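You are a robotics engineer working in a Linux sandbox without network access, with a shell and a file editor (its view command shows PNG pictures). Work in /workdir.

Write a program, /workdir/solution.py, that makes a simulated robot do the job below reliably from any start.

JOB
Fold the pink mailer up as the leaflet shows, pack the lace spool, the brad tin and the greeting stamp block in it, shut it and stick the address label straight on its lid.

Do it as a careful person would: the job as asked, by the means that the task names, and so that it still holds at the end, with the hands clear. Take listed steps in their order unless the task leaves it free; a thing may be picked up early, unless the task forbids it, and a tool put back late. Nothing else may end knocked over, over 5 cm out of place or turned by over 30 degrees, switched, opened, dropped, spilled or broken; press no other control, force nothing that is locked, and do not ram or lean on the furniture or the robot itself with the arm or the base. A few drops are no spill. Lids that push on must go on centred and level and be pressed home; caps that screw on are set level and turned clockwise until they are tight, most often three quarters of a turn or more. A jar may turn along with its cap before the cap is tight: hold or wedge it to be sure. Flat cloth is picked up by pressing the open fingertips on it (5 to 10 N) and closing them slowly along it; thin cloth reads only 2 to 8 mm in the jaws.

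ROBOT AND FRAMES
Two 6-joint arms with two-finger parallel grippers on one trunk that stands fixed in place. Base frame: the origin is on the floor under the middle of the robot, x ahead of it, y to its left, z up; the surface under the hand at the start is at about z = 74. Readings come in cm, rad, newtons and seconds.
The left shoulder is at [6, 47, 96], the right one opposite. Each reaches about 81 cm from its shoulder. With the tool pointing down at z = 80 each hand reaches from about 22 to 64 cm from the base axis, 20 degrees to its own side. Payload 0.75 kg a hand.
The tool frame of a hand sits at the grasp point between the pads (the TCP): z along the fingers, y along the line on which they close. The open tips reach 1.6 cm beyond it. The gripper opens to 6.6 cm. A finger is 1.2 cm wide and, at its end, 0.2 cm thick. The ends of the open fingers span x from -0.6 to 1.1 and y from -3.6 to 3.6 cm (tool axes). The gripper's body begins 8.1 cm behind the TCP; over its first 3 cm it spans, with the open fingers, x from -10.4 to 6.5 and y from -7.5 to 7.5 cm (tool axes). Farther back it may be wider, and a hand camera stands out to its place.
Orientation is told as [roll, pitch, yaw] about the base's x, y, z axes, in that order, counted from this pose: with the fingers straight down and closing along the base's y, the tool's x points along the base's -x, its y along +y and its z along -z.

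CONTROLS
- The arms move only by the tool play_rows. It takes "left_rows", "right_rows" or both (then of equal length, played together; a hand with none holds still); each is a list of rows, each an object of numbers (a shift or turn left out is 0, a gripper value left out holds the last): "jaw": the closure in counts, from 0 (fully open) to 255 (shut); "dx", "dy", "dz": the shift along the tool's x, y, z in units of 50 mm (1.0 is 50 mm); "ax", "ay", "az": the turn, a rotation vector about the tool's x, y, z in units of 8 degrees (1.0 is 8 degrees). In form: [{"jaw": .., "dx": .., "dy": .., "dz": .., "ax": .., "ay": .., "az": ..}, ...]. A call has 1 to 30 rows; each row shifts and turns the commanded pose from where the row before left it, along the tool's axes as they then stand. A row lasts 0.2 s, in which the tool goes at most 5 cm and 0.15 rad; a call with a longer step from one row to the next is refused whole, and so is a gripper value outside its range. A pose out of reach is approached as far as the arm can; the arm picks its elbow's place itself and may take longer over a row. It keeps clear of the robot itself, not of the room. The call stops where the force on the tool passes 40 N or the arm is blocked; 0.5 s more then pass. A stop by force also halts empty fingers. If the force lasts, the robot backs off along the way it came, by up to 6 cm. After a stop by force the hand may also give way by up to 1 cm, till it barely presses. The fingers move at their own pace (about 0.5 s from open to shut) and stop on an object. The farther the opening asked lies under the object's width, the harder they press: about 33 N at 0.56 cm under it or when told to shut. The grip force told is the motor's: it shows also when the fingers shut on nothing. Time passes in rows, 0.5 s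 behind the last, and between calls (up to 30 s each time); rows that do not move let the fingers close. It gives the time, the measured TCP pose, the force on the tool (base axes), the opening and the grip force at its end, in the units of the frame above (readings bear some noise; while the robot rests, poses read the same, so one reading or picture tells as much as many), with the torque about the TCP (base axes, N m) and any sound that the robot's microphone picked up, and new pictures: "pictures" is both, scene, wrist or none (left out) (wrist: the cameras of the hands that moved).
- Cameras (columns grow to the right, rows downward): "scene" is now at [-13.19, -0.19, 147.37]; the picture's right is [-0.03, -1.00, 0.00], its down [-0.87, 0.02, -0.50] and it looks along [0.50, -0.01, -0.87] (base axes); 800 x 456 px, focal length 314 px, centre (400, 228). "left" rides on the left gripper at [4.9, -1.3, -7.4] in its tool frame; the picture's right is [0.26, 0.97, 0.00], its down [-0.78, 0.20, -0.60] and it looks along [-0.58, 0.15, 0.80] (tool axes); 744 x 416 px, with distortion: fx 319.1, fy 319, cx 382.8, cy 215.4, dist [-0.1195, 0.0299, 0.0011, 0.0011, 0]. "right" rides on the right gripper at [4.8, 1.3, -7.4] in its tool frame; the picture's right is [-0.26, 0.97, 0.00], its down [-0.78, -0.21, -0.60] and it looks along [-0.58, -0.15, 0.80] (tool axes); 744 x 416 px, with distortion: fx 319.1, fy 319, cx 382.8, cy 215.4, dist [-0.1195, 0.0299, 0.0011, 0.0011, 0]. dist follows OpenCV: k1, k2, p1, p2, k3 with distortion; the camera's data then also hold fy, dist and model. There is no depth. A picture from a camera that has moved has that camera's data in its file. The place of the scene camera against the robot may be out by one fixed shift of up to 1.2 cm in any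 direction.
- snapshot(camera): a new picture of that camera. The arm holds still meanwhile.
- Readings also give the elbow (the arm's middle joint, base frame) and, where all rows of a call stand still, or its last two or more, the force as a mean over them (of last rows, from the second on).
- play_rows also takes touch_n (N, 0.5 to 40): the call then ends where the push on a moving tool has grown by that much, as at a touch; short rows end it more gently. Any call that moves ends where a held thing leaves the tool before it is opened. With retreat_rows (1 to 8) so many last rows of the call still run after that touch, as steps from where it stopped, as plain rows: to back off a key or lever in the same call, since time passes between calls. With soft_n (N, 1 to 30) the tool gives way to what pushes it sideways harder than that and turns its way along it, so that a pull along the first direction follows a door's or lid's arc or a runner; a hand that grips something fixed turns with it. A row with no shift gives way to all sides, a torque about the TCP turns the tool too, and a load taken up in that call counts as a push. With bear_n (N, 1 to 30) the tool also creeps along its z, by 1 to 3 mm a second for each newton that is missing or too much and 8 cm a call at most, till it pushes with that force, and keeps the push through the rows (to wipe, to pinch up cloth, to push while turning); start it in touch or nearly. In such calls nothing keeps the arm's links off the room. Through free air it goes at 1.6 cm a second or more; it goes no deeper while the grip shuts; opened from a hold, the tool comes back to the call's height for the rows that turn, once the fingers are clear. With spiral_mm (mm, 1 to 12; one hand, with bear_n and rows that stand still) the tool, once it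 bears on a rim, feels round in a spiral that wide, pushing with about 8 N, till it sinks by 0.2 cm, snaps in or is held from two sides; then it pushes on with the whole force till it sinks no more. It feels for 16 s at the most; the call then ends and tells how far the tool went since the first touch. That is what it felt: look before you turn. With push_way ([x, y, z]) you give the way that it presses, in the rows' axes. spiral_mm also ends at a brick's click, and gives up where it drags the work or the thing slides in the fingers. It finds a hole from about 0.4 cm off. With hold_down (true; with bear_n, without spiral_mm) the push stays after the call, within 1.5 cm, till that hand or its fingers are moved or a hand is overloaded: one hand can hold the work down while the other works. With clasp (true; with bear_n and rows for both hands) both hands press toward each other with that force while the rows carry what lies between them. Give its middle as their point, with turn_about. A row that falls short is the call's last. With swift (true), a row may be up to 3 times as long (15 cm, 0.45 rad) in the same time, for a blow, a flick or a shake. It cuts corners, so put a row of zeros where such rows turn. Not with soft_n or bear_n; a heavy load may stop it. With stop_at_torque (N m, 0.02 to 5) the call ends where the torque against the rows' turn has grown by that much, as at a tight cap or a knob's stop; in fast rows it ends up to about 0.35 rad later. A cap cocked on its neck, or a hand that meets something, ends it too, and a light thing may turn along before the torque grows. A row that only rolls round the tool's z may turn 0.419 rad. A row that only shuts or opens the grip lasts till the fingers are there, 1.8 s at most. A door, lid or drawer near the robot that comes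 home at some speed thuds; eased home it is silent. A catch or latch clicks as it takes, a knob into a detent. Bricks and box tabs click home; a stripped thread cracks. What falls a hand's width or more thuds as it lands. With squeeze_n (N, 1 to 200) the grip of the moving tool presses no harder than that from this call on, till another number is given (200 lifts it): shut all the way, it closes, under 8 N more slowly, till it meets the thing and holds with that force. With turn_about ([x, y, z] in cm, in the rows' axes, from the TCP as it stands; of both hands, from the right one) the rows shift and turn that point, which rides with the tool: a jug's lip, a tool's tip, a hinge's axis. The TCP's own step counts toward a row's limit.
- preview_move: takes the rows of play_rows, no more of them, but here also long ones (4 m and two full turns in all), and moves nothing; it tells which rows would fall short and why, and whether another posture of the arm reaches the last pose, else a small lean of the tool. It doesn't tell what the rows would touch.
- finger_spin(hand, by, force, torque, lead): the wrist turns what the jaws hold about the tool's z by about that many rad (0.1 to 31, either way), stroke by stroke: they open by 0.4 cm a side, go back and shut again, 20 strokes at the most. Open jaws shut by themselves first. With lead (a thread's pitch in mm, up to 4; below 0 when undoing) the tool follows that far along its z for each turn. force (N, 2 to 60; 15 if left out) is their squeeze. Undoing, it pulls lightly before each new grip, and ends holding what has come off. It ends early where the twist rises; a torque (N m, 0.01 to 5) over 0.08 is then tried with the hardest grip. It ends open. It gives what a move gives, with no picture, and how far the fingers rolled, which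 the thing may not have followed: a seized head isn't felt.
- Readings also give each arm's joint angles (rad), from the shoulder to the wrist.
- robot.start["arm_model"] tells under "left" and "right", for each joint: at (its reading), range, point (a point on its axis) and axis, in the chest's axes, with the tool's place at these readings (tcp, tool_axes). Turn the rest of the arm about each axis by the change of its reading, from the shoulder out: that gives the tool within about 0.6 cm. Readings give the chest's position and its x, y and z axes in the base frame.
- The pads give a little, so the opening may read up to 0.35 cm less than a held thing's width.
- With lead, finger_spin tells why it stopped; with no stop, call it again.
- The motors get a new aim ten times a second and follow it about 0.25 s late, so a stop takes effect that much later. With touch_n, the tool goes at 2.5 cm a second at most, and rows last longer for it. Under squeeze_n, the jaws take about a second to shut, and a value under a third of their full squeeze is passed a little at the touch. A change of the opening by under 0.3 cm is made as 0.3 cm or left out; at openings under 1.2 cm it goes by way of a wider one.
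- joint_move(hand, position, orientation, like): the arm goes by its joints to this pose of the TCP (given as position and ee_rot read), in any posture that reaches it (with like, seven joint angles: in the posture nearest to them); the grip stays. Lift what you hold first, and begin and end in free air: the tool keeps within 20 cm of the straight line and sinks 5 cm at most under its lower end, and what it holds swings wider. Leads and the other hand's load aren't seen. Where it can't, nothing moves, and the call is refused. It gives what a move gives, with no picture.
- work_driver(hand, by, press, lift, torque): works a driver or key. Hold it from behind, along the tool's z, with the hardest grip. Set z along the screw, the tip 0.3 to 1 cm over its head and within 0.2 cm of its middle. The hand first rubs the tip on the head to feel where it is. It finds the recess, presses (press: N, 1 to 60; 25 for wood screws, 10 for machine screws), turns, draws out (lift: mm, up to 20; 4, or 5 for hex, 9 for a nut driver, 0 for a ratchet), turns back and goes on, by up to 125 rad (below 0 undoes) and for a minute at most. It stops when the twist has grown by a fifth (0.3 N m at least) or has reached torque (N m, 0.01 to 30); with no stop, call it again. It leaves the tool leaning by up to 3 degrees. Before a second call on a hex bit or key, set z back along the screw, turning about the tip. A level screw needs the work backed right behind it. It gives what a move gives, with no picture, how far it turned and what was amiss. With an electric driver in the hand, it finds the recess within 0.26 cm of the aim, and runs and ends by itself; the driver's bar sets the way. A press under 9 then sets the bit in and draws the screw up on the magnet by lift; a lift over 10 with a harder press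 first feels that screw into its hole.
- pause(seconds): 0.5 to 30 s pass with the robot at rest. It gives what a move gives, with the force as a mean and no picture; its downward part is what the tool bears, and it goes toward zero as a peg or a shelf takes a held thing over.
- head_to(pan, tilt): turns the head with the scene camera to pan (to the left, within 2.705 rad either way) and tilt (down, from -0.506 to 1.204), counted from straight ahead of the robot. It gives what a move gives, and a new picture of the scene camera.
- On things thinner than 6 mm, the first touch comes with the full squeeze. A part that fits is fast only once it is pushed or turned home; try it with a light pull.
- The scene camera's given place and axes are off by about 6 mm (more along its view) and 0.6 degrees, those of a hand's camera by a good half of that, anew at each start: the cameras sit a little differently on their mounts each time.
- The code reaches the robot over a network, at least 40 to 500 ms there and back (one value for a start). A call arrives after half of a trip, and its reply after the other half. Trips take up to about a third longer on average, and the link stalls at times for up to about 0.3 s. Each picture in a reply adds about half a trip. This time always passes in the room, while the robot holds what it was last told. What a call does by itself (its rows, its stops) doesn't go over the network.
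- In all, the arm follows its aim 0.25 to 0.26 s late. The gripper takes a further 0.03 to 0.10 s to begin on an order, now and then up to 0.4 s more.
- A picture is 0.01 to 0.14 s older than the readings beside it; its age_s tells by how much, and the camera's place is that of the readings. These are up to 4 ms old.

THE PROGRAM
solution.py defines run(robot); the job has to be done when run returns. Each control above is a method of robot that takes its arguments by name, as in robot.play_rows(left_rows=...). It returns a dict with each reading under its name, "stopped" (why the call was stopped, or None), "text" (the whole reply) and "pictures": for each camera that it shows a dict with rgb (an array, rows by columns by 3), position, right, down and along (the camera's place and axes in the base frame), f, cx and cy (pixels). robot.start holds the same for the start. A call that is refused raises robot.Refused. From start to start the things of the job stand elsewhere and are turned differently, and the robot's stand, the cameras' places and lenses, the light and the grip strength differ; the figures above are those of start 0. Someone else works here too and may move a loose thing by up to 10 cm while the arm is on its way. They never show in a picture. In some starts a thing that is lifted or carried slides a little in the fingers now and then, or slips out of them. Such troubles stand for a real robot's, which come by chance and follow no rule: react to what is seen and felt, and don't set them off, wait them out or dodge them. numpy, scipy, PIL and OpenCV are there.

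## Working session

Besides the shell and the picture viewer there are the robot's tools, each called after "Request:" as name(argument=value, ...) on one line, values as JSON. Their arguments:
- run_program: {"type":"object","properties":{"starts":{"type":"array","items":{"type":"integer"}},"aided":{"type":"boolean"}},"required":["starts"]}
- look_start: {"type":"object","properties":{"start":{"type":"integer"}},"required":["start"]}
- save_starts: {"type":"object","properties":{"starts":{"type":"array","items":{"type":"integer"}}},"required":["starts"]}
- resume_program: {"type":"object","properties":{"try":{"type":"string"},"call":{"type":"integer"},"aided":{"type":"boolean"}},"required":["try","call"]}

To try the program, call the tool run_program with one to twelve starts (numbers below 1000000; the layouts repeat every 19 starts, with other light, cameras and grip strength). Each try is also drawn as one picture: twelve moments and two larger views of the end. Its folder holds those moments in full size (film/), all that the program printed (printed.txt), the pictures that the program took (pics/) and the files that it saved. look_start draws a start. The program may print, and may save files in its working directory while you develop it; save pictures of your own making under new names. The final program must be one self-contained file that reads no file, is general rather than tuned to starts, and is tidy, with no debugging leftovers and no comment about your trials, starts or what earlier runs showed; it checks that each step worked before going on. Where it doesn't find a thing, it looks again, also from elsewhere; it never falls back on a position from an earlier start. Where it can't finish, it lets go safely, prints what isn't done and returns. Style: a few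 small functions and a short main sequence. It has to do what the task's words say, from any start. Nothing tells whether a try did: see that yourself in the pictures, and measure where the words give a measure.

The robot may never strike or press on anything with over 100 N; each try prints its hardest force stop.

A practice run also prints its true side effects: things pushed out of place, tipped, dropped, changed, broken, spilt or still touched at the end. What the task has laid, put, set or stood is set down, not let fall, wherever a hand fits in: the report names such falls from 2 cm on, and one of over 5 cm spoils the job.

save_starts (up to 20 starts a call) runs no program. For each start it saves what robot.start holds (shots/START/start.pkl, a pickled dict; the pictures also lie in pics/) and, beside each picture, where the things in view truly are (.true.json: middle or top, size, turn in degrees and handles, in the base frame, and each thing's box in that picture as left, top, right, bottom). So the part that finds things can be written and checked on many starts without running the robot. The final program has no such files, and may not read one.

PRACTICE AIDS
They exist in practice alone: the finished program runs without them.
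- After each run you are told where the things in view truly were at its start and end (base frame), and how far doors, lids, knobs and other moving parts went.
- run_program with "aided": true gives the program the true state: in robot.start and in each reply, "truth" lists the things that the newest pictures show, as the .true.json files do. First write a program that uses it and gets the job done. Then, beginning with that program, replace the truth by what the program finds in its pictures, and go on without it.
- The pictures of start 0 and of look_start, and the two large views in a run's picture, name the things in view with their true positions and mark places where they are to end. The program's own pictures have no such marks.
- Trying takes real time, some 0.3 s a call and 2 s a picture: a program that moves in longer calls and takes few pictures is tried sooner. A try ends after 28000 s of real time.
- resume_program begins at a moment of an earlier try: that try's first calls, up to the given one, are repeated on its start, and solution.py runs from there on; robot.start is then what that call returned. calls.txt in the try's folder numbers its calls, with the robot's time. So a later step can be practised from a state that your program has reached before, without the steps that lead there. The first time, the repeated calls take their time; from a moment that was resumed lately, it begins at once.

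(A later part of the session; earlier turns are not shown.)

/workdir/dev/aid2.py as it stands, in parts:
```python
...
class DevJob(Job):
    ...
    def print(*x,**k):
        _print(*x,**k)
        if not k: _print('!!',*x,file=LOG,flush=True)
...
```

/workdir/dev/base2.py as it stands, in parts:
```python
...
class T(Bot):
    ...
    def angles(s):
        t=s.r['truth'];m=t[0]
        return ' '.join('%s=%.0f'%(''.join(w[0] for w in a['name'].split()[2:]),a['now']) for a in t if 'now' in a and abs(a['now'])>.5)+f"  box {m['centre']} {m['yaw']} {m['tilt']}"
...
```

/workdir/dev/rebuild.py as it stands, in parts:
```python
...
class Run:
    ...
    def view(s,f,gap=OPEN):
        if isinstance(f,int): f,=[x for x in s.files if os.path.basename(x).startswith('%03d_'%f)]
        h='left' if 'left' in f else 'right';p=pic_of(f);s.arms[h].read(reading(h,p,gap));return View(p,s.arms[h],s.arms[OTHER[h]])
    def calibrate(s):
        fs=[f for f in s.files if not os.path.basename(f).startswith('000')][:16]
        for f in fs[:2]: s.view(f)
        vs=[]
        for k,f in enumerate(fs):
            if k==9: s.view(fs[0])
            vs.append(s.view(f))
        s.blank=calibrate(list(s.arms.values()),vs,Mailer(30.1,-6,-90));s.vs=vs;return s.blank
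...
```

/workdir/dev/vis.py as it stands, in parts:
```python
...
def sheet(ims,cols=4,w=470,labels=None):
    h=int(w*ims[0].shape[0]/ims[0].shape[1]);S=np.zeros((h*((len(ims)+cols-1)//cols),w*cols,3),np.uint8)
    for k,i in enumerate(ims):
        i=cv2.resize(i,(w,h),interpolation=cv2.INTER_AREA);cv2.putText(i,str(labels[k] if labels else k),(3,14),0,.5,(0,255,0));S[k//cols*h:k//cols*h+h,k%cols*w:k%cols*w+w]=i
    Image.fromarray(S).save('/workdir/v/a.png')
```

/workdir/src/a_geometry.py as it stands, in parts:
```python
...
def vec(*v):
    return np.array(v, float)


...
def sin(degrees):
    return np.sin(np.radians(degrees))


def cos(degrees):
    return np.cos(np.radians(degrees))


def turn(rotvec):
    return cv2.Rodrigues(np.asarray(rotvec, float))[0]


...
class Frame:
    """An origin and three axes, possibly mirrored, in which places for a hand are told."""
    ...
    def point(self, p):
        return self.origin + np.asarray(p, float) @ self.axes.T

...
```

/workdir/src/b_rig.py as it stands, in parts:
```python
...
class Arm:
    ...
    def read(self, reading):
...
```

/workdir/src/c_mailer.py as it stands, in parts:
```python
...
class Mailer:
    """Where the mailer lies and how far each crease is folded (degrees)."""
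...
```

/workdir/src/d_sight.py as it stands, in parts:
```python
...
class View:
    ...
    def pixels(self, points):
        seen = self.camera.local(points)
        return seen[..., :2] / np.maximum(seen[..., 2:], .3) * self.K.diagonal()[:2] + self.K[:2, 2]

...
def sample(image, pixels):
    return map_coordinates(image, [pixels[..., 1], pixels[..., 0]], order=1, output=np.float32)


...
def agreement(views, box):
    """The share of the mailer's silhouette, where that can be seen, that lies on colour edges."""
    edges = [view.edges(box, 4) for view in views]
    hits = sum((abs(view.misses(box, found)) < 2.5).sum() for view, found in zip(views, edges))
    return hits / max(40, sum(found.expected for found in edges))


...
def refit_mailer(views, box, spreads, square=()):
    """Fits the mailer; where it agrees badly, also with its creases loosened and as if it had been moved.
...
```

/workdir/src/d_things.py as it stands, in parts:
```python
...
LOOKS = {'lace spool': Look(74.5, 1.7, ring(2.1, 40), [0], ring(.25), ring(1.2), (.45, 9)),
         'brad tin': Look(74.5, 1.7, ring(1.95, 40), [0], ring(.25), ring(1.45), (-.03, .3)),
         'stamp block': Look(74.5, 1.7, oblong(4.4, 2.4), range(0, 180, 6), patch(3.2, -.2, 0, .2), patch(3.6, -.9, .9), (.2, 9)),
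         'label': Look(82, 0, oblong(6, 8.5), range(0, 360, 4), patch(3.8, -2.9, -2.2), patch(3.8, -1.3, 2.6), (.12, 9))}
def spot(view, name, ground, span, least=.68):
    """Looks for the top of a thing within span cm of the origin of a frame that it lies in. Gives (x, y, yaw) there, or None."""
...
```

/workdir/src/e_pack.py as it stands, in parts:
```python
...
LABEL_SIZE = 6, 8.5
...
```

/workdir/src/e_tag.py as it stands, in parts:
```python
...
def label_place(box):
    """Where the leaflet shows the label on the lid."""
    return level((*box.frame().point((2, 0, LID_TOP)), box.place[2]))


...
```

View /workdir/v/a116.png

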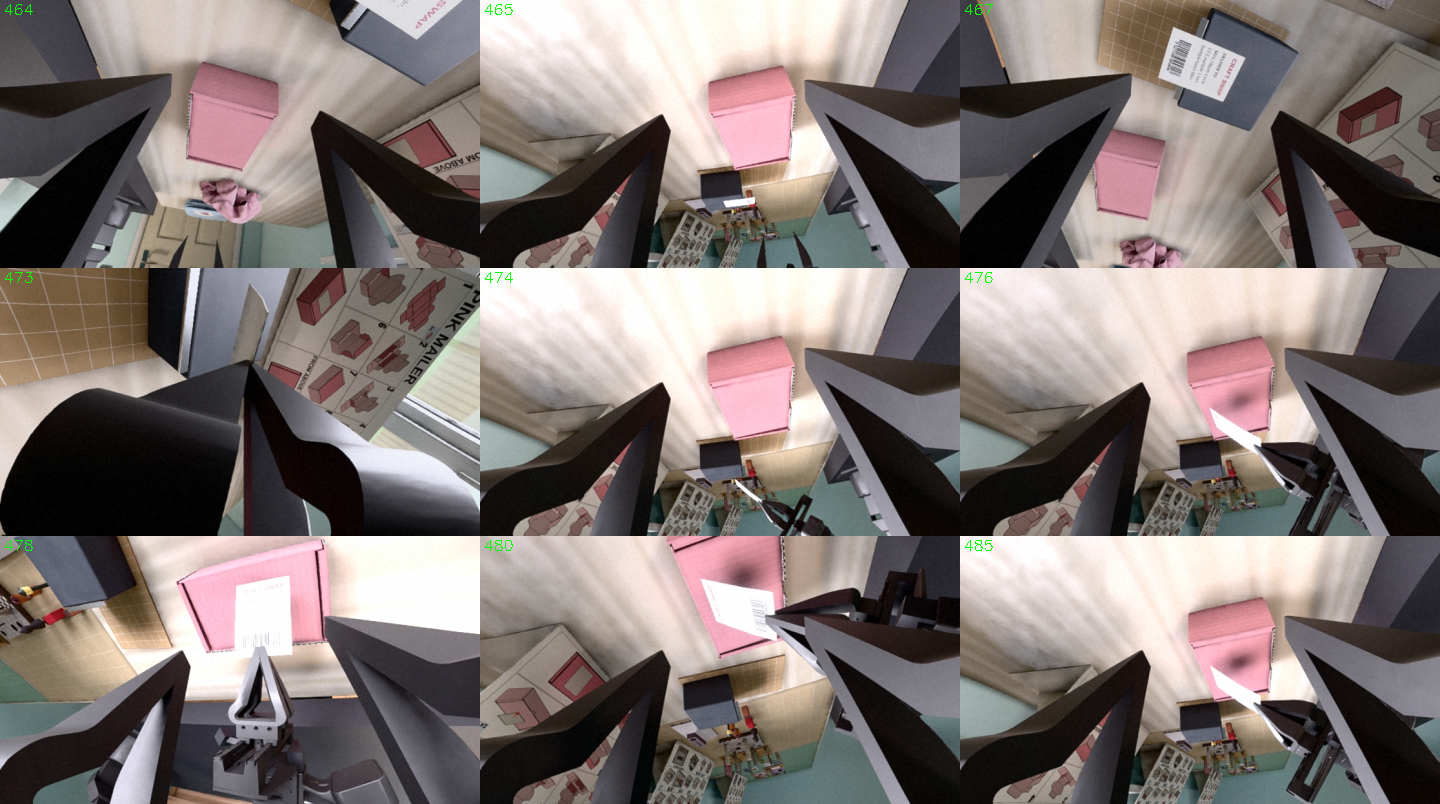

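View /workdir/v/a122.png

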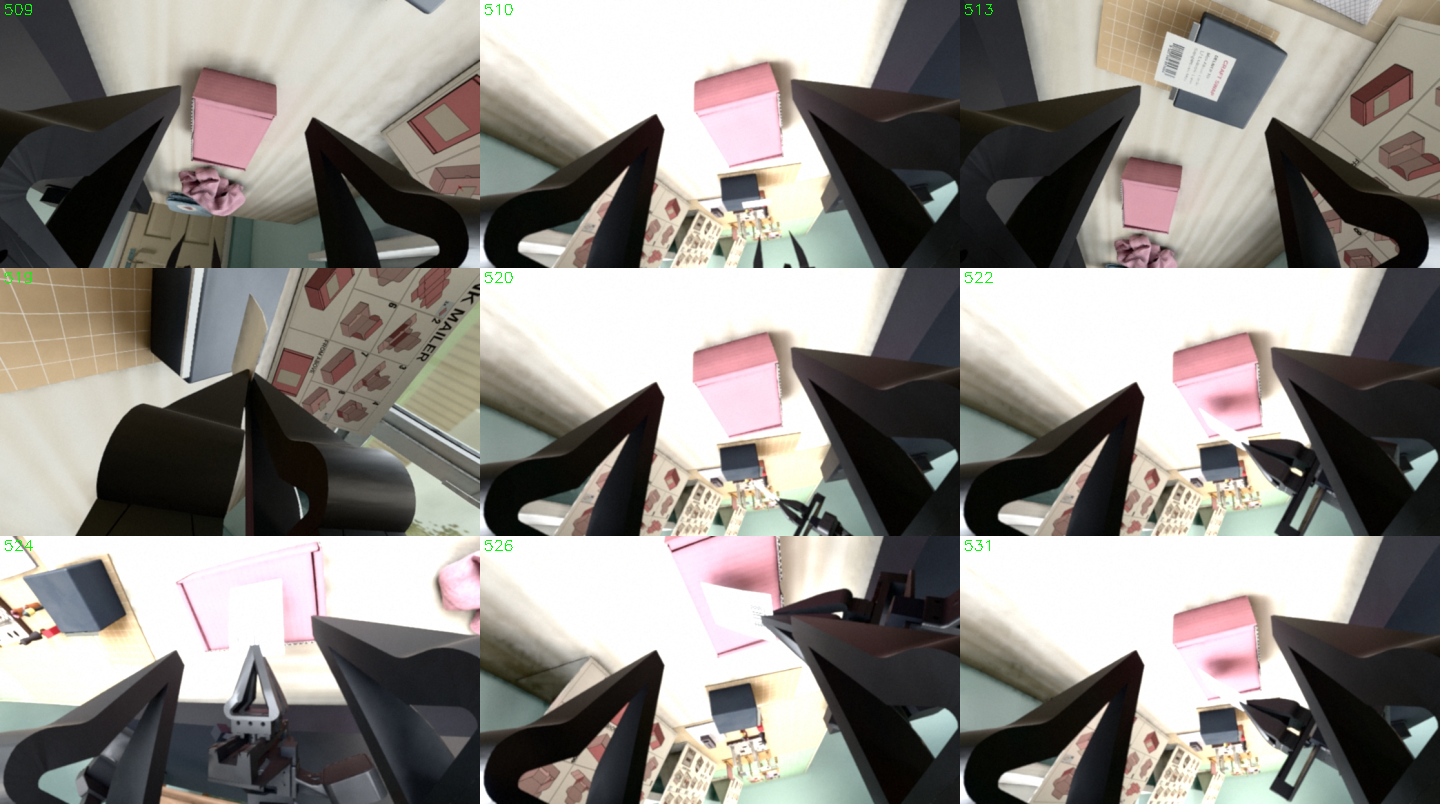

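```bash
cd /workdir; cat src/d_things.py; cat dev/rebuild.py; sed -n 1,70p src/d_sight.py
```

```text
# ---------------------------------------------------------------- seeing the small things

def ring(radius, n=12):
    return radius * np.exp(2j * np.pi * np.arange(n) / n)


def patch(width, *rows):
    return (np.linspace(-width / 2, width / 2, 15)[:, None] + 1j * vec(*rows)).ravel()


def oblong(width, depth):
    return np.array([complex(x * width, y * depth) / 2 for x, y in ((1, -1), (1, 1), (-1, 1), (-1, -1))])


Look = namedtuple('Look', 'bottom height outline yaws ink plain contrast')
LOOKS = {'lace spool': Look(74.5, 1.7, ring(2.1, 40), [0], ring(.25), ring(1.2), (.45, 9)),
         'brad tin': Look(74.5, 1.7, ring(1.95, 40), [0], ring(.25), ring(1.45), (-.03, .3)),
         'stamp block': Look(74.5, 1.7, oblong(4.4, 2.4), range(0, 180, 6), patch(3.2, -.2, 0, .2), patch(3.6, -.9, .9), (.2, 9)),
         'label': Look(82, 0, oblong(6, 8.5), range(0, 360, 4), patch(3.8, -2.9, -2.2), patch(3.8, -1.3, 2.6), (.12, 9))}


def spot(view, name, ground, span, least=.68):
    """Looks for the top of a thing within span cm of the origin of a frame that it lies in. Gives (x, y, yaw) there, or None."""
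    look, half = LOOKS[name], span + 6.5
    x, y = np.mgrid[-half:half:.1, -half:half:.1]
    pixels = np.float32(view.pixels(ground.point(np.dstack([x, y, 0 * x + look.height]))))
    flat, clear = cv2.remap(view.rgb, pixels, None, cv2.INTER_LINEAR), sample(view.clear, pixels) > .5
    light, slope = cv2.GaussianBlur(np.log(flat + 10), (0, 0), 1).mean(2), -squared_slope(flat, 1).conj() * clear
    rim, onward = (along_outline(np.column_stack([look.outline.real, look.outline.imag]), .35) @ [1, 1j]).T
    normals = -np.exp(-2j * np.angle(onward - rim))

    def under(image, points):
        at = (points + half * (1 + 1j)) * 10 + .5 + .5j
        return image[at.real.astype(int), at.imag.astype(int)]

    def shade(points):
        return np.average(under(light, points), 1, under(clear, points) + 1e-6)

    def best(centre, reach, step, yaws, softness):
        edges, trials = slope / (abs(slope) + softness ** 2), []
        places = centre + np.mgrid[-reach:reach:step, -reach:reach:step].reshape(2, -1).T @ [[1], [1j]]
        for yaw in yaws:
            spin = np.exp(1j * np.radians(yaw))
            contrast = shade(places + look.plain * spin) - shade(places + look.ink * spin)
            score = (under(edges, places + rim * spin) @ normals / spin ** 2).real / len(rim)
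            score -= 3 * abs(contrast - np.clip(contrast, *look.contrast))
            trials.append((score.max(), places[score.argmax(), 0], yaw))
        return max(trials, key=lambda trial: trial[0])
    _, centre, yaw = best(0, span, .2, look.yaws, .04)
    _, centre, yaw = best(centre, .3, .04, yaw + np.arange(-4, 4.1, .5) * (len(look.yaws) > 1), .12)
    return vec(centre.real, centre.imag, yaw) if best(centre, .05, .05, [yaw], .03)[0] > least else None
exec(open('/workdir/dev/vis.py').read())
import json,os
def pic_of(f):
    p=json.load(open(f[:-4]+'.json'));p={k:(np.array(v) if isinstance(v,list) else v) for k,v in p.items()};p['rgb']=np.array(Image.open(f).convert('RGB'));return p
MOUNT={}
for h,rd in(('left',([33.37,33.57,108.3],[.007,.011,0.])),('right',([35.14,-2.17,99.9],[-.014,.011,.005]))):
    p=pic_of(f'/workdir/start0/pics/000_{h}.png');R=Rotation.from_euler('xyz',rd[1]).as_matrix()@FINGERS_DOWN
    MOUNT[h]=R.T@(p['position']-rd[0]),R.T@np.column_stack([p[k] for k in('right','down','along')])
def reading(h,p,gap=OPEN):
    R=np.column_stack([p[k] for k in('right','down','along')])@MOUNT[h][1].T;R=Rotation.from_matrix(R).as_matrix()
    return {h+'_position':p['position']-R@MOUNT[h][0],h+'_ee_rot':Rotation.from_matrix(R@FINGERS_DOWN).as_euler('xyz'),h+'_ft_force':[0,0,0],h+'_gripper_width':gap,h+'_joint angles':np.zeros(7)}
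class Run:
    def __init__(s,run):
        s.files=sorted(f for f in glob.glob(f'/workdir/runs/{run}/pics/*.png') if 'scene' not in f)
        s.arms={h:Arm(h,reading(h,pic_of([f for f in s.files if h in f][0]))) for h in HANDS}
    def view(s,f,gap=OPEN):
        if isinstance(f,int): f,=[x for x in s.files if os.path.basename(x).startswith('%03d_'%f)]
        h='left' if 'left' in f else 'right';p=pic_of(f);s.arms[h].read(reading(h,p,gap));return View(p,s.arms[h],s.arms[OTHER[h]])
    def calibrate(s):
        fs=[f for f in s.files if not os.path.basename(f).startswith('000')][:16]
        for f in fs[:2]: s.view(f)
        vs=[]
        for k,f in enumerate(fs):
            if k==9: s.view(fs[0])
            vs.append(s.view(f))
        s.blank=calibrate(list(s.arms.values()),vs,Mailer(30.1,-6,-90));s.vs=vs;return s.blank
def packed(x,y,yaw):
    b=Mailer(x,y,yaw)
    for n in b.angles:
        if n not in LID_PARTS: b.angles[n]=90.
    return b


# ---------------------------------------------------------------- seeing the mailer

class View:
    """A picture from a hand, freed of distortion, with what each pixel says for or against the mailer."""

    def __init__(self, picture, arm, other):
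        K = np.array([[picture['f'], 0, picture['cx']], [0, picture['fy'], picture['cy']], [0, 0, 1]])
        height, width, _ = picture['rgb'].shape
        self.K = K + [[0, 0, 52], [0, 0, 32], [0, 0, 0]]
        maps = cv2.initUndistortRectifyMap(K, np.array(picture['dist'], float), None, self.K, (width + 104, height + 64), cv2.CV_32FC1)
        self.rgb = cv2.remap(picture['rgb'], *maps, cv2.INTER_LINEAR).astype(np.float32)
        self.arm, self.q, (p, R) = arm, arm.q, arm.pose
        self.mount = Frame(R.T @ (picture['position'] - p), R.T @ np.column_stack([picture[k] for k in ('right', 'down', 'along')]))
        self.locate()
        robot = self.cover([DECK, *arm.body()[:2], *other.body()], convex=True) | (self.rgb.max(2) == 0)
        self.clear = cv2.dilate(robot, np.ones((13, 13))) == 0
        smooth = cv2.GaussianBlur(self.rgb, (0, 0), .8)
        glare = np.clip(smooth[..., 0] / 8 - 30.5, 0, 1) * np.clip(55 / (256 - smooth[..., 1]) - 1, 0, 3)
        self.pink, bright = smooth @ np.float32([1, -2, 1]) / (smooth.sum(2) + 30) * (1 + glare), smooth.max(2) > 75
        self.pink -= min(.05, np.percentile(self.pink[bright], 25))
        self.votes = np.clip((self.pink - .06) / .035, -1, 1) * (self.clear & (bright | (self.pink > .25)))
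        slope = squared_slope(self.rgb, 1.3) * self.clear
        self.lines = slope / (abs(slope) + .025 ** 2)

    def locate(self):
        """Works out where the camera was, by the arm's calibration."""
        (p, R), error = self.arm.true_pose(self.q), self.arm.mount
        self.camera = Frame(p + R @ (self.mount.origin + error[:3]), R @ turn(error[3:]) @ self.mount.axes)

    def pixels(self, points):
        seen = self.camera.local(points)
        return seen[..., :2] / np.maximum(seen[..., 2:], .3) * self.K.diagonal()[:2] + self.K[:2, 2]

    def cover(self, shapes, convex=False):
        """The pixels that some polygons, or the hulls of some sets of points, take up."""
        mask = np.zeros(self.rgb.shape[:2], np.uint8)
        for shape in shapes:
            if convex:
                shape = shape[self.camera.local(shape)[:, 2] > .3]
            if len(shape):
                corners = np.int32(16 * np.clip(self.pixels(shape), -2e4, 2e4))
                cv2.fillPoly(mask, [cv2.convexHull(corners) if convex else corners], 1, shift=4)
        return mask

    def silhouette(self, box):
        return self.cover(box.faces(CORNERS, self.camera.origin))

    def rim(self, box):
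        return self.pixels(np.vstack(box.faces(RIMS, self.camera.origin)))

    def outline_match(self, box, name):
        """How many points of a panel's outline lie on a line of the picture that runs their way; those that fall together count once."""
        rim = self.pixels(box.faces({name: RIMS[name]}, self.camera.origin)[0])
        lines = sample(self.lines.real, rim[:, 0]) + 1j * sample(self.lines.imag, rim[:, 0])
        crowd = np.exp(-((rim[:, None, 0] - rim[:, 0]) ** 2).sum(2) / 9).sum(1)
        return -(lines * np.exp(-2j * np.angle((rim[:, 1] - rim[:, 0]) @ [1, 1j])) / crowd).real.sum()

    def edges(self, box, reach):
        """Pairs points of the mailer's expected silhouette with colour edges within some pixels of them."""
        rim, mask = self.rim(box), self.silhouette(box)
        points, normals = rim[:, 0], (rim[:, 1] - rim[:, 0]) @ [[0, 1], [-1, 0]]
        normals /= np.linalg.norm(normals, axis=1, keepdims=True) + 1e-9
        normals *= np.where(sample(mask, points + 3 * normals) > .5, -1, 1)[:, None]
        steps = np.arange(-reach - 5, reach + 6)
        lines = points[:, None] + steps[:, None] * normals[:, None]
        pink, votes, inside = (sample(image, lines) for image in (self.pink, self.votes, mask))
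        before, after = inside[:, reach + 2] > .5, inside[:, reach + 8:reach + 11].max(1) < .5
        outer = before & after & (abs(votes[:, [reach + 1, reach + 10]]).min(1) > .1)
```

```bash
cd /workdir; cat src/g_steps.py src/h_run.py; cat dev/vis.py
```

```text
# ---------------------------------------------------------------- the steps

def survey(job):
    """Finds the blank, calibrates the arms by looking at it from many sides, and finds the label."""
    poses = (((11, 0, 12), (-20, -10), (1, .5, 0)), ((3, 4, 15), (-10, 10), (.4, 1, 0)), ((10, -9, 13), (-20, 20), (1, -1, 0)),
             ((10, -12, 22), (-25, 0), (0, -1, 0)), ((-2, -12, 14), (-10, 20), (-.7, -1, 0)),
             ((6, -4, 17), (-42, 0), (-1, -.3, 0)), ((14, 2, 13), (-35, -15), (0, -1, 0)))
    job.park(*HANDS)
    views = [job.view(hand) for hand in HANDS]
    for hand in HANDS:
        for tip, lean, camera in poses:
            job.travel(hand, Mailer(*job.place).frame(hand).aim(tip, down(*lean), camera, OPEN))
            views.append(job.view(hand))
        job.park(hand)
    job.box = calibrate(list(job.rig.arms.values()), views, Mailer(*job.place - (7, 0, 0)))
    find(job, 'label')


def place_blank(job):
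    """Slides the blank to where both hands can work on it, clear of the things on either side."""
    job.place[1] = np.clip(job.things['label'][1] - 34.5, -7.7, -5.8)
    for _ in range(6):
        job.park(*HANDS)
        job.look()
        if job.in_place(.8):
            return
        slide(job, job.place)
    raise Failed('the blank does not slide into place')


def repin(job, hand, **where):
    """Parks the other hand and pins the blank at a new spot, after sliding it back if it has strayed. Gives the pinning aim."""
    job.park(OTHER[hand])
    if hand not in job.parked:
        unpin(job, hand)
    job.look()
    if not job.in_place(1.2):
        place_blank(job)
    touch = pin(job, hand, **where)
    job.look()
    return touch


def check(job, hand, name, least, square=()):
    """Takes the working hand away and sees that a crease keeps some angle."""
    job.park(hand)
    require(job.look(square)[name] > least, f'the {name} springs back too far')


def fold_front_wall(job):
    name = 'front wall'
    if job.look()[name] < 12:
        touch = repin(job, 'left', u=5, y=3)
        with job.folding(name, 25, 15):
            pry(job, 'right', FRONT_EDGE, WALL, 48, 15, touch)
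        check(job, 'right', name, 12)
    repin(job, 'left', u=2, y=2.5, lean=33, force=(0, -4, -18))
    with job.folding(name, 95, 30), job.folding('left front ear', -35, 20), job.folding('right front ear', -35, 20):
        fold_flat(job, 'right', FRONT_CREASE, WALL, job.box.angles[name], 6 + job.retries, 152, 20)
    check(job, 'right', name, 90 - job.retries)


def fold_front_ear(job, hand):
    name = hand + ' front ear'
    repin(job, OTHER[hand], u=1, y=-3, lean=25, force=(0, 0, -19))
    with job.folding(name, 80, 40), job.folding('front wall', 85, 8):
        sweep_front_ear(job, hand)
    check(job, hand, name, 65)


def fold_back_ear(job, hand):
    name = hand + ' back ear'
    repin(job, OTHER[hand], u=1.5, y=8, lean=25)
    if job.box.angles[name] < 12:
        with job.folding(name, 25, 15):
            pry(job, hand, EAR_EDGE, EAR, 55, 7 + 2 * job.retries)
        check(job, hand, name, 12)
    with job.folding(name, 87, 30):
        fold_flat(job, hand, EAR_CREASE, EAR, job.box.angles[name], 3 + job.retries, 150, roll=-.1)
    check(job, hand, name, 65)


def set_front_wall(job):
    repin(job, 'right', u=1.5, y=8, lean=25)
    with job.folding('front wall', 90, 6):
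        square_front_wall(job, 'left')
    check(job, 'left', 'front wall', 87 - 3 * job.retries)
    unpin(job, 'right')
    job.park('right')


def fold_back_wall(job):
    name, job.height = 'back wall', 15
    if 'right' not in job.holding:
        repin(job, 'left', u=2, y=1, lean=25, force=(0, 0, -19))
        for _ in range(2):
            if overstretch('right', ear_grip(job, 'right', job.box.angles[name], 52)).any():
                with job.folding(name, 30, 15):
                    crease_back_wall(job, 'right')
                check(job, 'right', name, 15)
        with job.folding(name, 85, 20):
            raise_back_wall(job, 'right')
        if job.look()[name] > 70:
            job.holding.add('right')
    require(job.holding, 'the back wall has slipped from the fingers')
    trim_back_wall(job, 'right')


def fold_side(job, hand, steady):
    """Raises a side and rolls it over the ears, while the other hand holds the box."""
    outer, top, inner = (f'{hand} {part}' for part in ('outer wall', 'wall top', 'inner wall'))
    steady()
    if job.box.angles[outer] < 25:
        with job.folding(outer, 42, 18):
            raise_side(job, hand)
        check(job, hand, outer, 25)
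        steady()
    with job.folding(outer, 60, 20), job.folding(top, 30, 20), job.folding(inner, 30, 20):
        require(roll_side(job, hand), f'the tabs of the {hand} side have not clicked in')
    job.expect(90, 0, outer, top, inner, hand + ' front ear', hand + ' back ear', 'front wall')
    job.expect(90, 2, 'back wall')
    job.park(hand)
    job.look()


def fold_left_side(job):
    fold_side(job, 'left', lambda: trim_back_wall(job, 'right'))


def fold_right_side(job):
    if 'left' not in job.holding:
        job.look()
        hold_side(job, 'left')
        job.holding.add('left')
    job.release('right', 7)
    job.look()
    if not job.in_place(1.5):
        draw_box(job, 'left')
    fold_side(job, 'right', job.look)


def place_box(job):
    """Brings the folded box midway between the arms if it is not there, and parks both hands."""
    job.place = vec(38, 0, -90)
    for _ in range(4):
        job.park('right')
        job.look()
        if job.in_place(1.6) and not job.holding:
            return
        if 'left' not in job.holding:
            hold_side(job, 'left')
        draw_box(job, 'left')
        job.release('left', 7)
        job.lookout('right')
    raise Failed('the box does not come into place')


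def pack(job, name):
    job.height = 13
    place_box(job)
    if job.retries and lies_in_box(job, 'left', name):
        return
    for other in ITEMS:
        if other == name or other not in job.things:
            find(job, other)
    stow(job, 'left', name, pick(job, 'left', name))


def fold_tuck_flap(job):
    job.height = 15
    job.park(*HANDS)
    place_box(job)
    hold_front(job, 'left')
    job.look()
    job.height = 22
    with job.folding('tuck flap', 55, 25):
        twist_tuck(job, 'right')
    check(job, 'right', 'tuck flap', 35)


def fold_wing(job, hand):
    name, other = hand + ' lid wing', OTHER[hand]
    job.look()
    if other in job.parked:
        hold_front(job, other)
        job.look()
    with job.folding(name, 100, 40):
        pinch_wing(job, hand)
    let_go(job, hand, rise=6)
    job.release(other)
    check(job, hand, name, 88)


def shut_lid(job):
    job.look()
    with job.folding('lid', 80, 30), job.folding('tuck flap', 75, 15):
        lower_lid(job, 'right')
        press_lid(job, 'right')
    check(job, 'right', 'lid', 85, LID_PARTS)
    job.expect(90, 0, *LID_PARTS)


def stick_label(job):
    job.height = 15
    if not job.holding:
        find(job, 'label')
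        take_label(job, 'left')
    job.park('right')
    job.look()
    lay_label(job, 'left')


def finish_label(job):
    job.park('left')
    job.look()
    rub_label(job, 'right')
    *_, yaw = see_label(job, 'right', label_place(job.box))
    job.expect(90, 8, 'lid')
    check(job, 'right', 'lid', 85, LID_PARTS)
    require(abs(yaw) < 8, 'the label is not straight')


STEPS = [('finding the blank', survey), ('sliding it into place', place_blank), ('the front wall', fold_front_wall),
         ('the right front ear', fold_front_ear, 'right'), ('the right back ear', fold_back_ear, 'right'),
         ('the left front ear', fold_front_ear, 'left'), ('the left back ear', fold_back_ear, 'left'),
         ('squaring the front wall', set_front_wall), ('the back wall', fold_back_wall), ('the left side', fold_left_side),
         ('the right side', fold_right_side), *((f'packing the {name}', pack, name) for name in ITEMS),
         ('the tuck flap', fold_tuck_flap), ('the right wing', fold_wing, 'right'), ('the left wing', fold_wing, 'left'),
         ('shutting the lid', shut_lid), ('the label', stick_label), ('pressing the label on', finish_label)]


def carry_out(job, task, step, *arguments):
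    """Tells whether a step worked within a few tries; after each failure the hands let go."""
    for job.retries in range(4):
        try:
            step(job, *arguments)
            return True
        except (Failed, job.rig.robot.Refused) as trouble:
            print(f'{task}: {trouble}')
            job.withdraw()
    job.holding.clear()
    job.withdraw()
    return False


def run(robot):
    job = Job(robot)
    for done, step in enumerate(STEPS):
        if not carry_out(job, *step):
            print('Not done:', ', '.join(task for task, *_ in STEPS[done:]))
            return
    print('The mailer is folded, packed, shut and labelled.')
import glob,pickle,time,sys
exec(''.join(open(f).read() for f in sorted(glob.glob('/workdir/src/[a-g]_*.py'))))
np.set_printoptions(precision=2,suppress=True,linewidth=170)
from PIL import Image
def short(n): return ''.join(w[0] for w in n.split())
class Rec: pass
def looks(run,ns=None):
    """list of views with .n .box (estimate before) .truth .unsure .things"""
    out=[]
    for d in pickle.load(open(f'/workdir/runs/{run}/looks.pkl','rb')):
        if ns is not None and d['n'] not in ns: continue
        arms={}
        for h in HANDS: arms[h]=Arm.__new__(Arm);arms[h].__dict__=dict(d['arms'][h])
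        pic=dict(d['pic']);pic['rgb']=cv2.imdecode(pic['rgb'],1)
        v=View(pic,arms[d['hand']],arms[OTHER[d['hand']]]);v.n=d['n'];v.hand=d['hand'];v.unsure=d['unsure'];v.things=d['things'];v.pic=pic;v.other=arms[OTHER[d['hand']]]
        v.box=Mailer(0,0,0);v.box.__dict__=pickle.loads(d['box'])
        T=d['ang'];v.truth=None
        if 'box' in T:
            v.truth=Mailer(*T['box'][:3]);v.truth.angles.update({n:a for n,a in T.items() if n!='box'})
        out.append(v)
    return out
def draw(view,box=None,votes=False,reach=4):
    im=view.rgb.copy();im[~view.clear]=im[~view.clear]*.6+(0,0,60)
    if votes: im=np.dstack([128+127*view.votes]*3)
    im=np.ascontiguousarray(im.astype(np.uint8))
    if box is not None:
        for f in box.faces(CORNERS,view.camera.origin): cv2.polylines(im,[np.int32(16*np.clip(view.pixels(f),-1e4,1e4))],True,(0,90,255),1,cv2.LINE_AA,4)
        if reach:
            for p in view.edges(box,reach).pixels: cv2.circle(im,np.int32(16*p),24,(0,200,0),-1,cv2.LINE_AA,4)
    return im
def sheet(ims,cols=4,w=470,labels=None):
    h=int(w*ims[0].shape[0]/ims[0].shape[1]);S=np.zeros((h*((len(ims)+cols-1)//cols),w*cols,3),np.uint8)
    for k,i in enumerate(ims):
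        i=cv2.resize(i,(w,h),interpolation=cv2.INTER_AREA);cv2.putText(i,str(labels[k] if labels else k),(3,14),0,.5,(0,255,0));S[k//cols*h:k//cols*h+h,k%cols*w:k%cols*w+w]=i
    Image.fromarray(S).save('/workdir/v/a.png')
```

```bash
cd /workdir; cat > /tmp/g1.py <<'E'
import glob,os,numpy as np
from PIL import Image
runs=sorted(r for r in glob.glob('runs/*') if os.path.basename(r)[:3] in('093','094','095','096','097','098','099','100','101','102','103','110'))
for r in runs:
    out=[]
    for h in('left','right'):
        fs=sorted(glob.glob(f'{r}/pics/*_{h}.png'))
        if len(fs)<20: continue
        sel=fs[1:9]
        a=[np.array(Image.open(f).convert('RGB')) for f in sel]
        late=[np.array(Image.open(f).convert('RGB')) for f in fs[-10:]]
        out.append('%s early sat %.2f p75 %3d late sat %.2f'%(h,np.mean([(x.min(2)>245).mean() for x in a]),np.mean([np.percentile(x,75) for x in a]),np.mean([(x.min(2)>245).mean() for x in late])))
    if out: print(os.path.basename(r),' | '.join(out))
E
python3 /tmp/g1.py; grep -n "def squared_slope" -A10 src/*.py
```

```text
093_start57 left early sat 0.00 p75 199 late sat 0.00 | right early sat 0.00 p75 175 late sat 0.00
093_start58 left early sat 0.00 p75 183 late sat 0.00 | right early sat 0.04 p75 222 late sat 0.05
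093_start59 left early sat 0.00 p75 188 late sat 0.01 | right early sat 0.00 p75 174 late sat 0.00
093_start60 left early sat 0.00 p75 196 late sat 0.00 | right early sat 0.00 p75 178 late sat 0.00
093_start61 left early sat 0.00 p75 194 late sat 0.00 | right early sat 0.00 p75 203 late sat 0.01
093_start62 left early sat 0.02 p75 222 late sat 0.05 | right early sat 0.00 p75 183 late sat 0.00
093_start63 right early sat 0.01 p75 202 late sat 0.00
093_start64 left early sat 0.02 p75 204 late sat 0.01 | right early sat 0.00 p75 178 late sat 0.00
093_start65 left early sat 0.00 p75 195 late sat 0.00 | right early sat 0.01 p75 209 late sat 0.01
093_start66 left early sat 0.09 p75 231 late sat 0.08 | right early sat 0.02 p75 219 late sat 0.02
093_start69 left early sat 0.00 p75 171 late sat 0.00 | right early sat 0.00 p75 192 late sat 0.00
093_start72 left early sat 0.00 p75 178 late sat 0.00 | right early sat 0.00 p75 184 late sat 0.01
094_start63 right early sat 0.00 p75 201 late sat 0.00
094_start69 right early sat 0.00 p75 192 late sat 0.00
095_start63 left early sat 0.00 p75 180 late sat 0.00 | right early sat 0.00 p75 201 late sat 0.01
096_start67 left early sat 0.00 p75 194 late sat 0.00 | right early sat 0.00 p75 195 late sat 0.00
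096_start68 left early sat 0.01 p75 223 late sat 0.02 | right early sat 0.09 p75 243 late sat 0.16
096_start70 left early sat 0.00 p75 202 late sat 0.00 | right early sat 0.00 p75 210 late sat 0.00
096_start71 left early sat 0.00 p75 195 late sat 0.02 | right early sat 0.01 p75 204 late sat 0.01
096_start73 left early sat 0.01 p75 203 late sat 0.01 | right early sat 0.00 p75 196 late sat 0.02
096_start74 left early sat 0.00 p75 181 late sat 0.00 | right early sat 0.00 p75 157 late sat 0.00
096_start75 left early sat 0.00 p75 183 late sat 0.00 | right early sat 0.00 p75 197 late sat 0.00
096_start76 left early sat 0.01 p75 208 late sat 0.00 | right early sat 0.01 p75 210 late sat 0.00
096_start79 left early sat 0.00 p75 188 late sat 0.00 | right early sat 0.00 p75 177 late sat 0.00
096_start82 left early sat 0.00 p75 197 late sat 0.00 | right early sat 0.01 p75 200 late sat 0.00
096_start83 left early sat 0.01 p75 213 late sat 0.01 | right early sat 0.00 p75 204 late sat 0.01
096_start88 left early sat 0.06 p75 225 late sat 0.02 | right early sat 0.00 p75 189 late sat 0.01
098_start67 left early sat 0.00 p75 194 late sat 0.00 | right early sat 0.00 p75 195 late sat 0.00
098_start82 left early sat 0.00 p75 197 late sat 0.00 | right early sat 0.01 p75 200 late sat 0.01
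099_start25 right early sat 0.00 p75 158 late sat 0.00
102_start101 left early sat 0.00 p75 183 late sat 0.00 | right early sat 0.00 p75 193 late sat 0.00
102_start106 left early sat 0.03 p75 204 late sat 0.01 | right early sat 0.00 p75 173 late sat 0.00
102_start109 left early sat 0.06 p75 234 late sat 0.05 | right early sat 0.00 p75 180 late sat 0.00
102_start77 left early sat 0.00 p75 212 late sat 0.00 | right early sat 0.00 p75 200 late sat 0.00
102_start78 left early sat 0.00 p75 177 late sat 0.00 | right early sat 0.00 p75 186 late sat 0.00
102_start80 left early sat 0.00 p75 186 late sat 0.00 | right early sat 0.00 p75 195 late sat 0.00
102_start81 left early sat 0.05 p75 231 late sat 0.05 | right early sat 0.00 p75 195 late sat 0.00
102_start84 left early sat 0.00 p75 187 late sat 0.00 | right early sat 0.01 p75 200 late sat 0.00
102_start85 left early sat 0.00 p75 188 late sat 0.00 | right early sat 0.00 p75 193 late sat 0.01
102_start91 left early sat 0.00 p75 170 late sat 0.00 | right early sat 0.00 p75 174 late sat 0.00
102_start94 left early sat 0.00 p75 204 late sat 0.01 | right early sat 0.00 p75 206 late sat 0.00
102_start95 left early sat 0.00 p75 188 late sat 0.00 | right early sat 0.00 p75 147 late sat 0.00
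110_start114 left early sat 0.00 p75 187 late sat 0.00 | right early sat 0.00 p75 196 late sat 0.00
110_start115 left early sat 0.00 p75 197 late sat 0.00 | right early sat 0.00 p75 214 late sat 0.00
110_start116 left early sat 0.00 p75 179 late sat 0.00 | right early sat 0.06 p75 221 late sat 0.04
110_start117 left early sat 0.00 p75 204 late sat 0.00 | right early sat 0.07 p75 226 late sat 0.09
110_start118 left early sat 0.01 p75 212 late sat 0.01 | right early sat 0.00 p75 212 late sat 0.01
110_start119 left early sat 0.02 p75 213 late sat 0.01 | right early sat 0.00 p75 201 late sat 0.00
110_start120 left early sat 0.00 p75 175 late sat 0.00 | right early sat 0.00 p75 185 late sat 0.00
110_start121 left early sat 0.00 p75 205 late sat 0.01 | right early sat 0.08 p75 230 late sat 0.05
110_start122 left early sat 0.00 p75 191 late sat 0.00 | right early sat 0.22 p75 253 late sat 0.26
110_start123 left early sat 0.00 p75 193 late sat 0.00 | right early sat 0.00 p75 204 late sat 0.00
110_start124 left early sat 0.00 p75 205 late sat 0.00 | right early sat 0.03 p75 216 late sat 0.01
110_start132 left early sat 0.00 p75 216 late sat 0.01 | right early sat 0.00 p75 215 late sat 0.00
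src/d_sight.py:91:def squared_slope(rgb, blur):
src/d_sight.py-92-    """The slope of a picture's brightness as complex numbers, squared so that both signs of a line count alike."""
src/d_sight.py-93-    light = cv2.GaussianBlur(np.log(rgb + 10), (0, 0), blur)
src/d_sight.py-94-    return ((np.gradient(light, axis=1) + 1j * np.gradient(light, axis=0)) ** 2).mean(2)
src/d_sight.py-95-
src/d_sight.py-96-
src/d_sight.py-97-def agreement(views, box):
src/d_sight.py-98-    """The share of the mailer's silhouette, where that can be seen, that lies on colour edges."""
src/d_sight.py-99-    edges = [view.edges(box, 4) for view in views]
src/d_sight.py-100-    hits = sum((abs(view.misses(box, found)) < 2.5).sum() for view, found in zip(views, edges))
src/d_sight.py-101-    return hits / max(40, sum(found.expected for found in edges))
```

```bash
cd /workdir; cat src/c_mailer.py | sed -n 1,200p | grep -n "def \|^[A-Z_]* =" ; cat dev/inject.py; cat > /tmp/g2.py <<'E'
exec(open('/workdir/dev/rebuild.py').read())
import pickle
out={}
for run,(a,b),ns in (('110_start116',(464,465),(467,478,480,490,492)),('110_start122',(509,510),(513,524,526,535,537))):
    r=Run(run);r.calibrate()
    box=Mailer(38,0,-90)
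    for n in box.angles: box.angles[n]=90.
    vs=[r.view(a),r.view(b)]
    box=refit_mailer(vs,box,{},());print(box.place,agreement(vs,box))
    views=[]
    for n in ns:
        views.append(r.view(n))
    out[run]=(box,views)
pickle.dump(out,open('/tmp/g2.pkl','wb'))
E
python3 /tmp/g2.py
```

```text
5:CARD = .3
13:def blank_panels():
15:    def mirrored(half):
18:    def both_ends(half):
42:PANELS = blank_panels()
43:LID_PARTS = 'lid', 'tuck flap', 'left lid wing', 'right lid wing'
46:def along_outline(outline, step=.5):
55:CORNERS = {name: np.array(panel.outline, float) for name, panel in PANELS.items()}
56:RIMS = {name: along_outline(panel.outline) for name, panel in PANELS.items()}
62:    def __init__(self, x, y, yaw):
66:    def frame(self, hand='right'):
70:    def panel(self, name, hand='right', angles=None):
81:    def faces(self, shapes, eye):
87:    def changed(self, names, change):
93:    def squared(self, names):
# usage: python3 dev/inject.py RUN  -> prints code that sets the calibration of an unaided run
import sys
exec(open('/workdir/dev/rebuild.py').read())
r=Run(sys.argv[1]);r.calibrate()
for h,a in r.arms.items():
    print(f"a=job.rig.arms['{h}'];a.offset,a.flex,a.mount,a.shift=map(np.array,{[np.round(v,5).tolist() for v in(a.offset,a.flex,a.mount,a.shift)]});a.stop()")
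[ 37.84   0.2  -91.79] 0.9404958677685951
[ 38.64  -0.02 -89.18] 0.9107981220657277
```

```bash
cd /workdir; cat > /tmp/g3.py <<'E'
exec(open('/workdir/dev/vis.py').read())
D=pickle.load(open('/tmp/g2.pkl','rb'))
def hangframe(box,hang=45):
    lid=label_place(box)
    middle = lid.point(vec(0, 1 - cos(hang), sin(hang)) * LABEL_SIZE[1] / 2 + (0, 0, 2))
    return Frame(middle, lid.axes @ turn((-np.radians(hang), 0, 0)))
LOOKS['blank']=LOOKS['label']._replace(yaws=range(-20,21,4),contrast=(-9,9))
ims=[]
def score(v,name,f,span):
    lo,hi=-1,1
    for _ in range(7):
        m=(lo+hi)/2
        if spot(v,name,f,span,m) is None: hi=m
        else: lo=m
    return lo,spot(v,name,f,span,-9)
for run,(box,views) in D.items():
    f=hangframe(box)
    for v in views[1:]:
        x,y=np.mgrid[-9:9:.05,-9:9:.05]
        px=np.float32(v.pixels(f.point(np.dstack([x,y,0*x]))))
        im=cv2.remap(v.rgb,px,None,cv2.INTER_LINEAR);cl=sample(v.clear,px)>.5
        im[~cl]*=.7
        ims.append(np.uint8(im))
        print(run,score(v,'label',f,2.5),score(v,'blank',f,2.5))
sheet(ims,4,360)
E
python3 /tmp/g3.py
```

```text
110_start116 (0.40625, array([  0.52,   2.  , 180.  ])) (0.65625, array([ 0.52, -0.28,  0.5 ]))
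110_start116 (0.578125, array([ 0.84, -0.68, -1.5 ])) (0.609375, array([ 0.84, -0.64, -0.5 ]))
110_start116 (0.546875, array([ 0.12, -0.28,  0.5 ])) (0.734375, array([ 0.12, -0.24,  0.5 ]))
110_start116 (0.296875, array([ 0.48, -0.96,  1.5 ])) (0.53125, array([ 0.44, -0.56, -1.5 ]))
110_start122 (0.09375, array([-2.4, -2.2, 25.5])) (0.1875, array([ 0.32, -0.4 , -0.5 ]))
110_start122 (0.28125, array([ 0.52, -0.76,  1.  ])) (0.3125, array([ 0.52, -0.72,  1.  ]))
110_start122 (0.203125, array([ 0.4 , -1.08,  0.  ])) (0.359375, array([ 0.44, -0.44,  0.5 ]))
110_start122 (0.3125, array([ 0.6 , -0.68,  1.  ])) (0.34375, array([ 0.6 , -0.56,  1.  ]))
```

View /workdir/v/a.png

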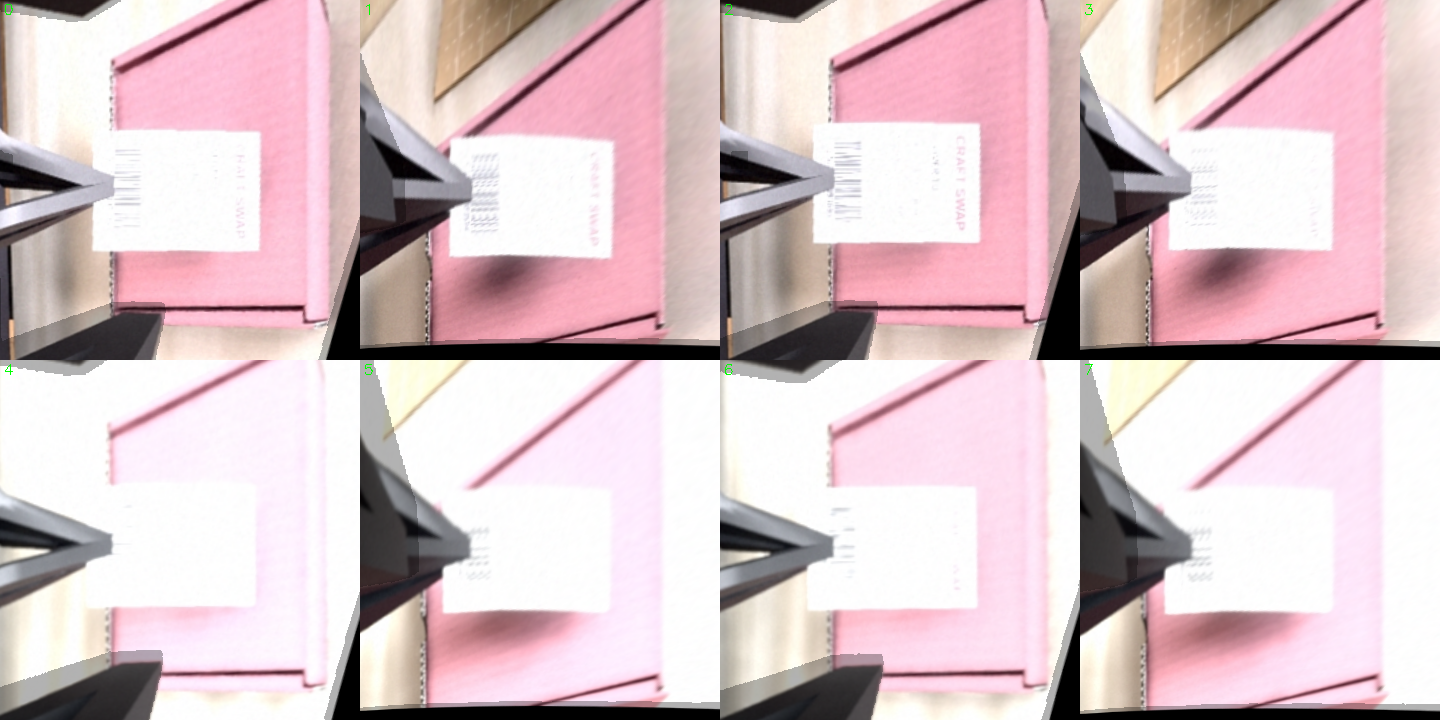

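```bash
cd /workdir
cat > /tmp/g4.py <<'E'
exec(open('/workdir/dev/rebuild.py').read())
import pickle
def hangframe(box,hang=45):
    lid=label_place(box)
    middle = lid.point(vec(0, 1 - cos(hang), sin(hang)) * LABEL_SIZE[1] / 2 + (0, 0, 2))
    return Frame(middle, lid.axes @ turn((-np.radians(hang), 0, 0)))
os.makedirs('/tmp/lab',exist_ok=True)
for run in sys.argv[1:]:
    run=os.path.basename(run)
    if os.path.exists(f'/tmp/lab/{run}.pkl'): continue
    try:
        r=Run(run);r.calibrate()
        last=r.files[-22:]
        vs=[r.view(f) for f in last]
        # last left+right pair before the end
        box=Mailer(38,0,-90)
        for n in box.angles: box.angles[n]=90.
        L=[v for f,v in zip(last,vs) if 'left' in f];R=[v for f,v in zip(last,vs) if 'right' in f]
        pair=[r.view([f for f in last if 'left' in f][-1]),r.view([f for f in last if 'right' in f][-1])]
        box=refit_mailer(pair,box,{},())
        keep=[]
        for f,v in zip(last,vs):
            if 'right' not in f: continue
            d=np.linalg.norm(v.camera.origin-label_place(box).origin)
            if d<24:
                v.rgb=v.rgb.astype(np.uint8);del v.lines;v.pink=v.pink.astype(np.float16)
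                keep.append((os.path.basename(f),v))
        pickle.dump((box,keep),open(f'/tmp/lab/{run}.pkl','wb'))
        print(run,box.place,round(agreement(pair,box),2),[k for k,_ in keep],flush=True)
    except Exception as e: print(run,'ERR',repr(e),flush=True)
E
ls -d runs/093_* runs/096_* > /tmp/l1; ls -d runs/102_* runs/110_* > /tmp/l2
(OMP_NUM_THREADS=1 timeout 560 python3 /tmp/g4.py $(cat /tmp/l1) > /tmp/o1 2>&1 & OMP_NUM_THREADS=1 timeout 560 python3 /tmp/g4.py $(cat /tmp/l2) > /tmp/o2 2>&1; wait); cat /tmp/o1 /tmp/o2 | cut -c1-170
```

```text
093_start57 [ 39.    -0.94 -88.16] 0.92 ['522_right.png']
093_start58 [ 38.23  -0.03 -90.81] 0.94 ['503_right.png']
093_start59 [ 39.37   0.81 -89.53] 0.93 ['502_right.png']
093_start60 [ 38.62   0.23 -90.17] 0.9 ['531_right.png']
093_start61 [ 36.98  -0.01 -89.56] 0.93 ['503_right.png']
093_start62 [ 37.8    0.31 -89.79] 0.88 ['551_right.png']
093_start63 [ 36.81   3.96 -95.8 ] 0.13 []
093_start64 [ 38.96   0.54 -88.58] 0.92 ['518_right.png']
093_start65 [ 39.34   0.38 -89.28] 0.92 ['528_right.png']
093_start66 [ 37.48   0.46 -88.26] 0.95 ['490_right.png']
093_start69 [ 38.63  -0.1  -88.38] 0.92 ['569_right.png']
093_start72 [ 39.34   0.75 -89.74] 0.91 ['505_right.png']
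096_start67 [ 38.3    0.34 -90.35] 0.97 ['526_right.png']
096_start68 [ 38.06  -0.34 -89.53] 0.85 ['532_right.png']
096_start70 [ 38.28   0.22 -89.15] 0.95 ['516_right.png']
096_start71 [ 37.66  -0.54 -90.52] 0.94 ['503_right.png']
096_start73 [ 38.91   0.04 -89.75] 0.92 ['521_right.png']
096_start74 [ 38.54  -0.9  -85.84] 0.93 ['518_right.png']
096_start75 [ 36.7   -1.31 -88.91] 0.65 ['569_right.png']
096_start76 [ 37.76  -0.5  -89.91] 0.95 ['506_right.png']
096_start79 [ 38.96   0.18 -92.01] 0.93 ['511_right.png']
096_start82 ERR IndexError('list index out of range')
096_start83 [ 38.01  -0.4  -88.29] 0.9 ['525_right.png']
096_start88 [ 39.29  -0.58 -90.78] 0.93 ['504_right.png']
102_start101 [ 39.27  -0.25 -88.92] 0.95 ['521_right.png']
102_start106 [ 39.19   0.67 -90.71] 0.92 ['534_right.png']
102_start109 [ 38.98   0.63 -91.36] 0.94 ['508_right.png']
102_start77 [ 37.77  -0.01 -89.65] 0.92 ['497_right.png']
102_start78 [ 39.2    0.36 -88.76] 0.9 ['545_right.png']
102_start80 [ 37.06   0.88 -90.03] 0.86 ['531_right.png']
102_start81 [ 37.56   0.55 -89.18] 0.88 ['511_right.png']
102_start84 [ 39.14   0.43 -84.31] 0.56 []
102_start85 [ 38.59   0.59 -89.08] 0.93 ['544_right.png']
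102_start91 [ 39.15  -0.39 -89.38] 0.92 ['520_right.png']
102_start94 [ 38.45  -0.58 -90.58] 0.77 []
102_start95 [ 37.14  -1.09 -87.63] 0.93 ['516_right.png']
110_start114 [ 37.25  -1.17 -84.9 ] 0.88 ['556_right.png']
110_start115 [ 38.19  -0.3  -89.55] 0.94 ['510_right.png']
110_start116 [ 38.02   0.43 -92.58] 0.89 []
110_start117 [ 38.73  -0.74 -88.78] 0.94 ['499_right.png']
110_start118 [ 38.77   0.33 -89.48] 0.93 ['513_right.png']
110_start119 [ 38.68   0.84 -91.  ] 0.94 ['535_right.png']
110_start120 [ 38.1   -0.16 -90.4 ] 0.93 ['509_right.png']
110_start121 [ 39.42   0.32 -90.22] 0.9 ['510_right.png']
110_start122 [ 38.76   0.14 -89.63] 0.84 []
110_start123 [ 38.3   -0.29 -89.05] 0.94 ['500_right.png']
110_start124 [ 37.45  -0.68 -88.4 ] 0.95 ['503_right.png']
110_start132 [ 38.24   0.3  -88.92] 0.79 ['535_right.png']
```

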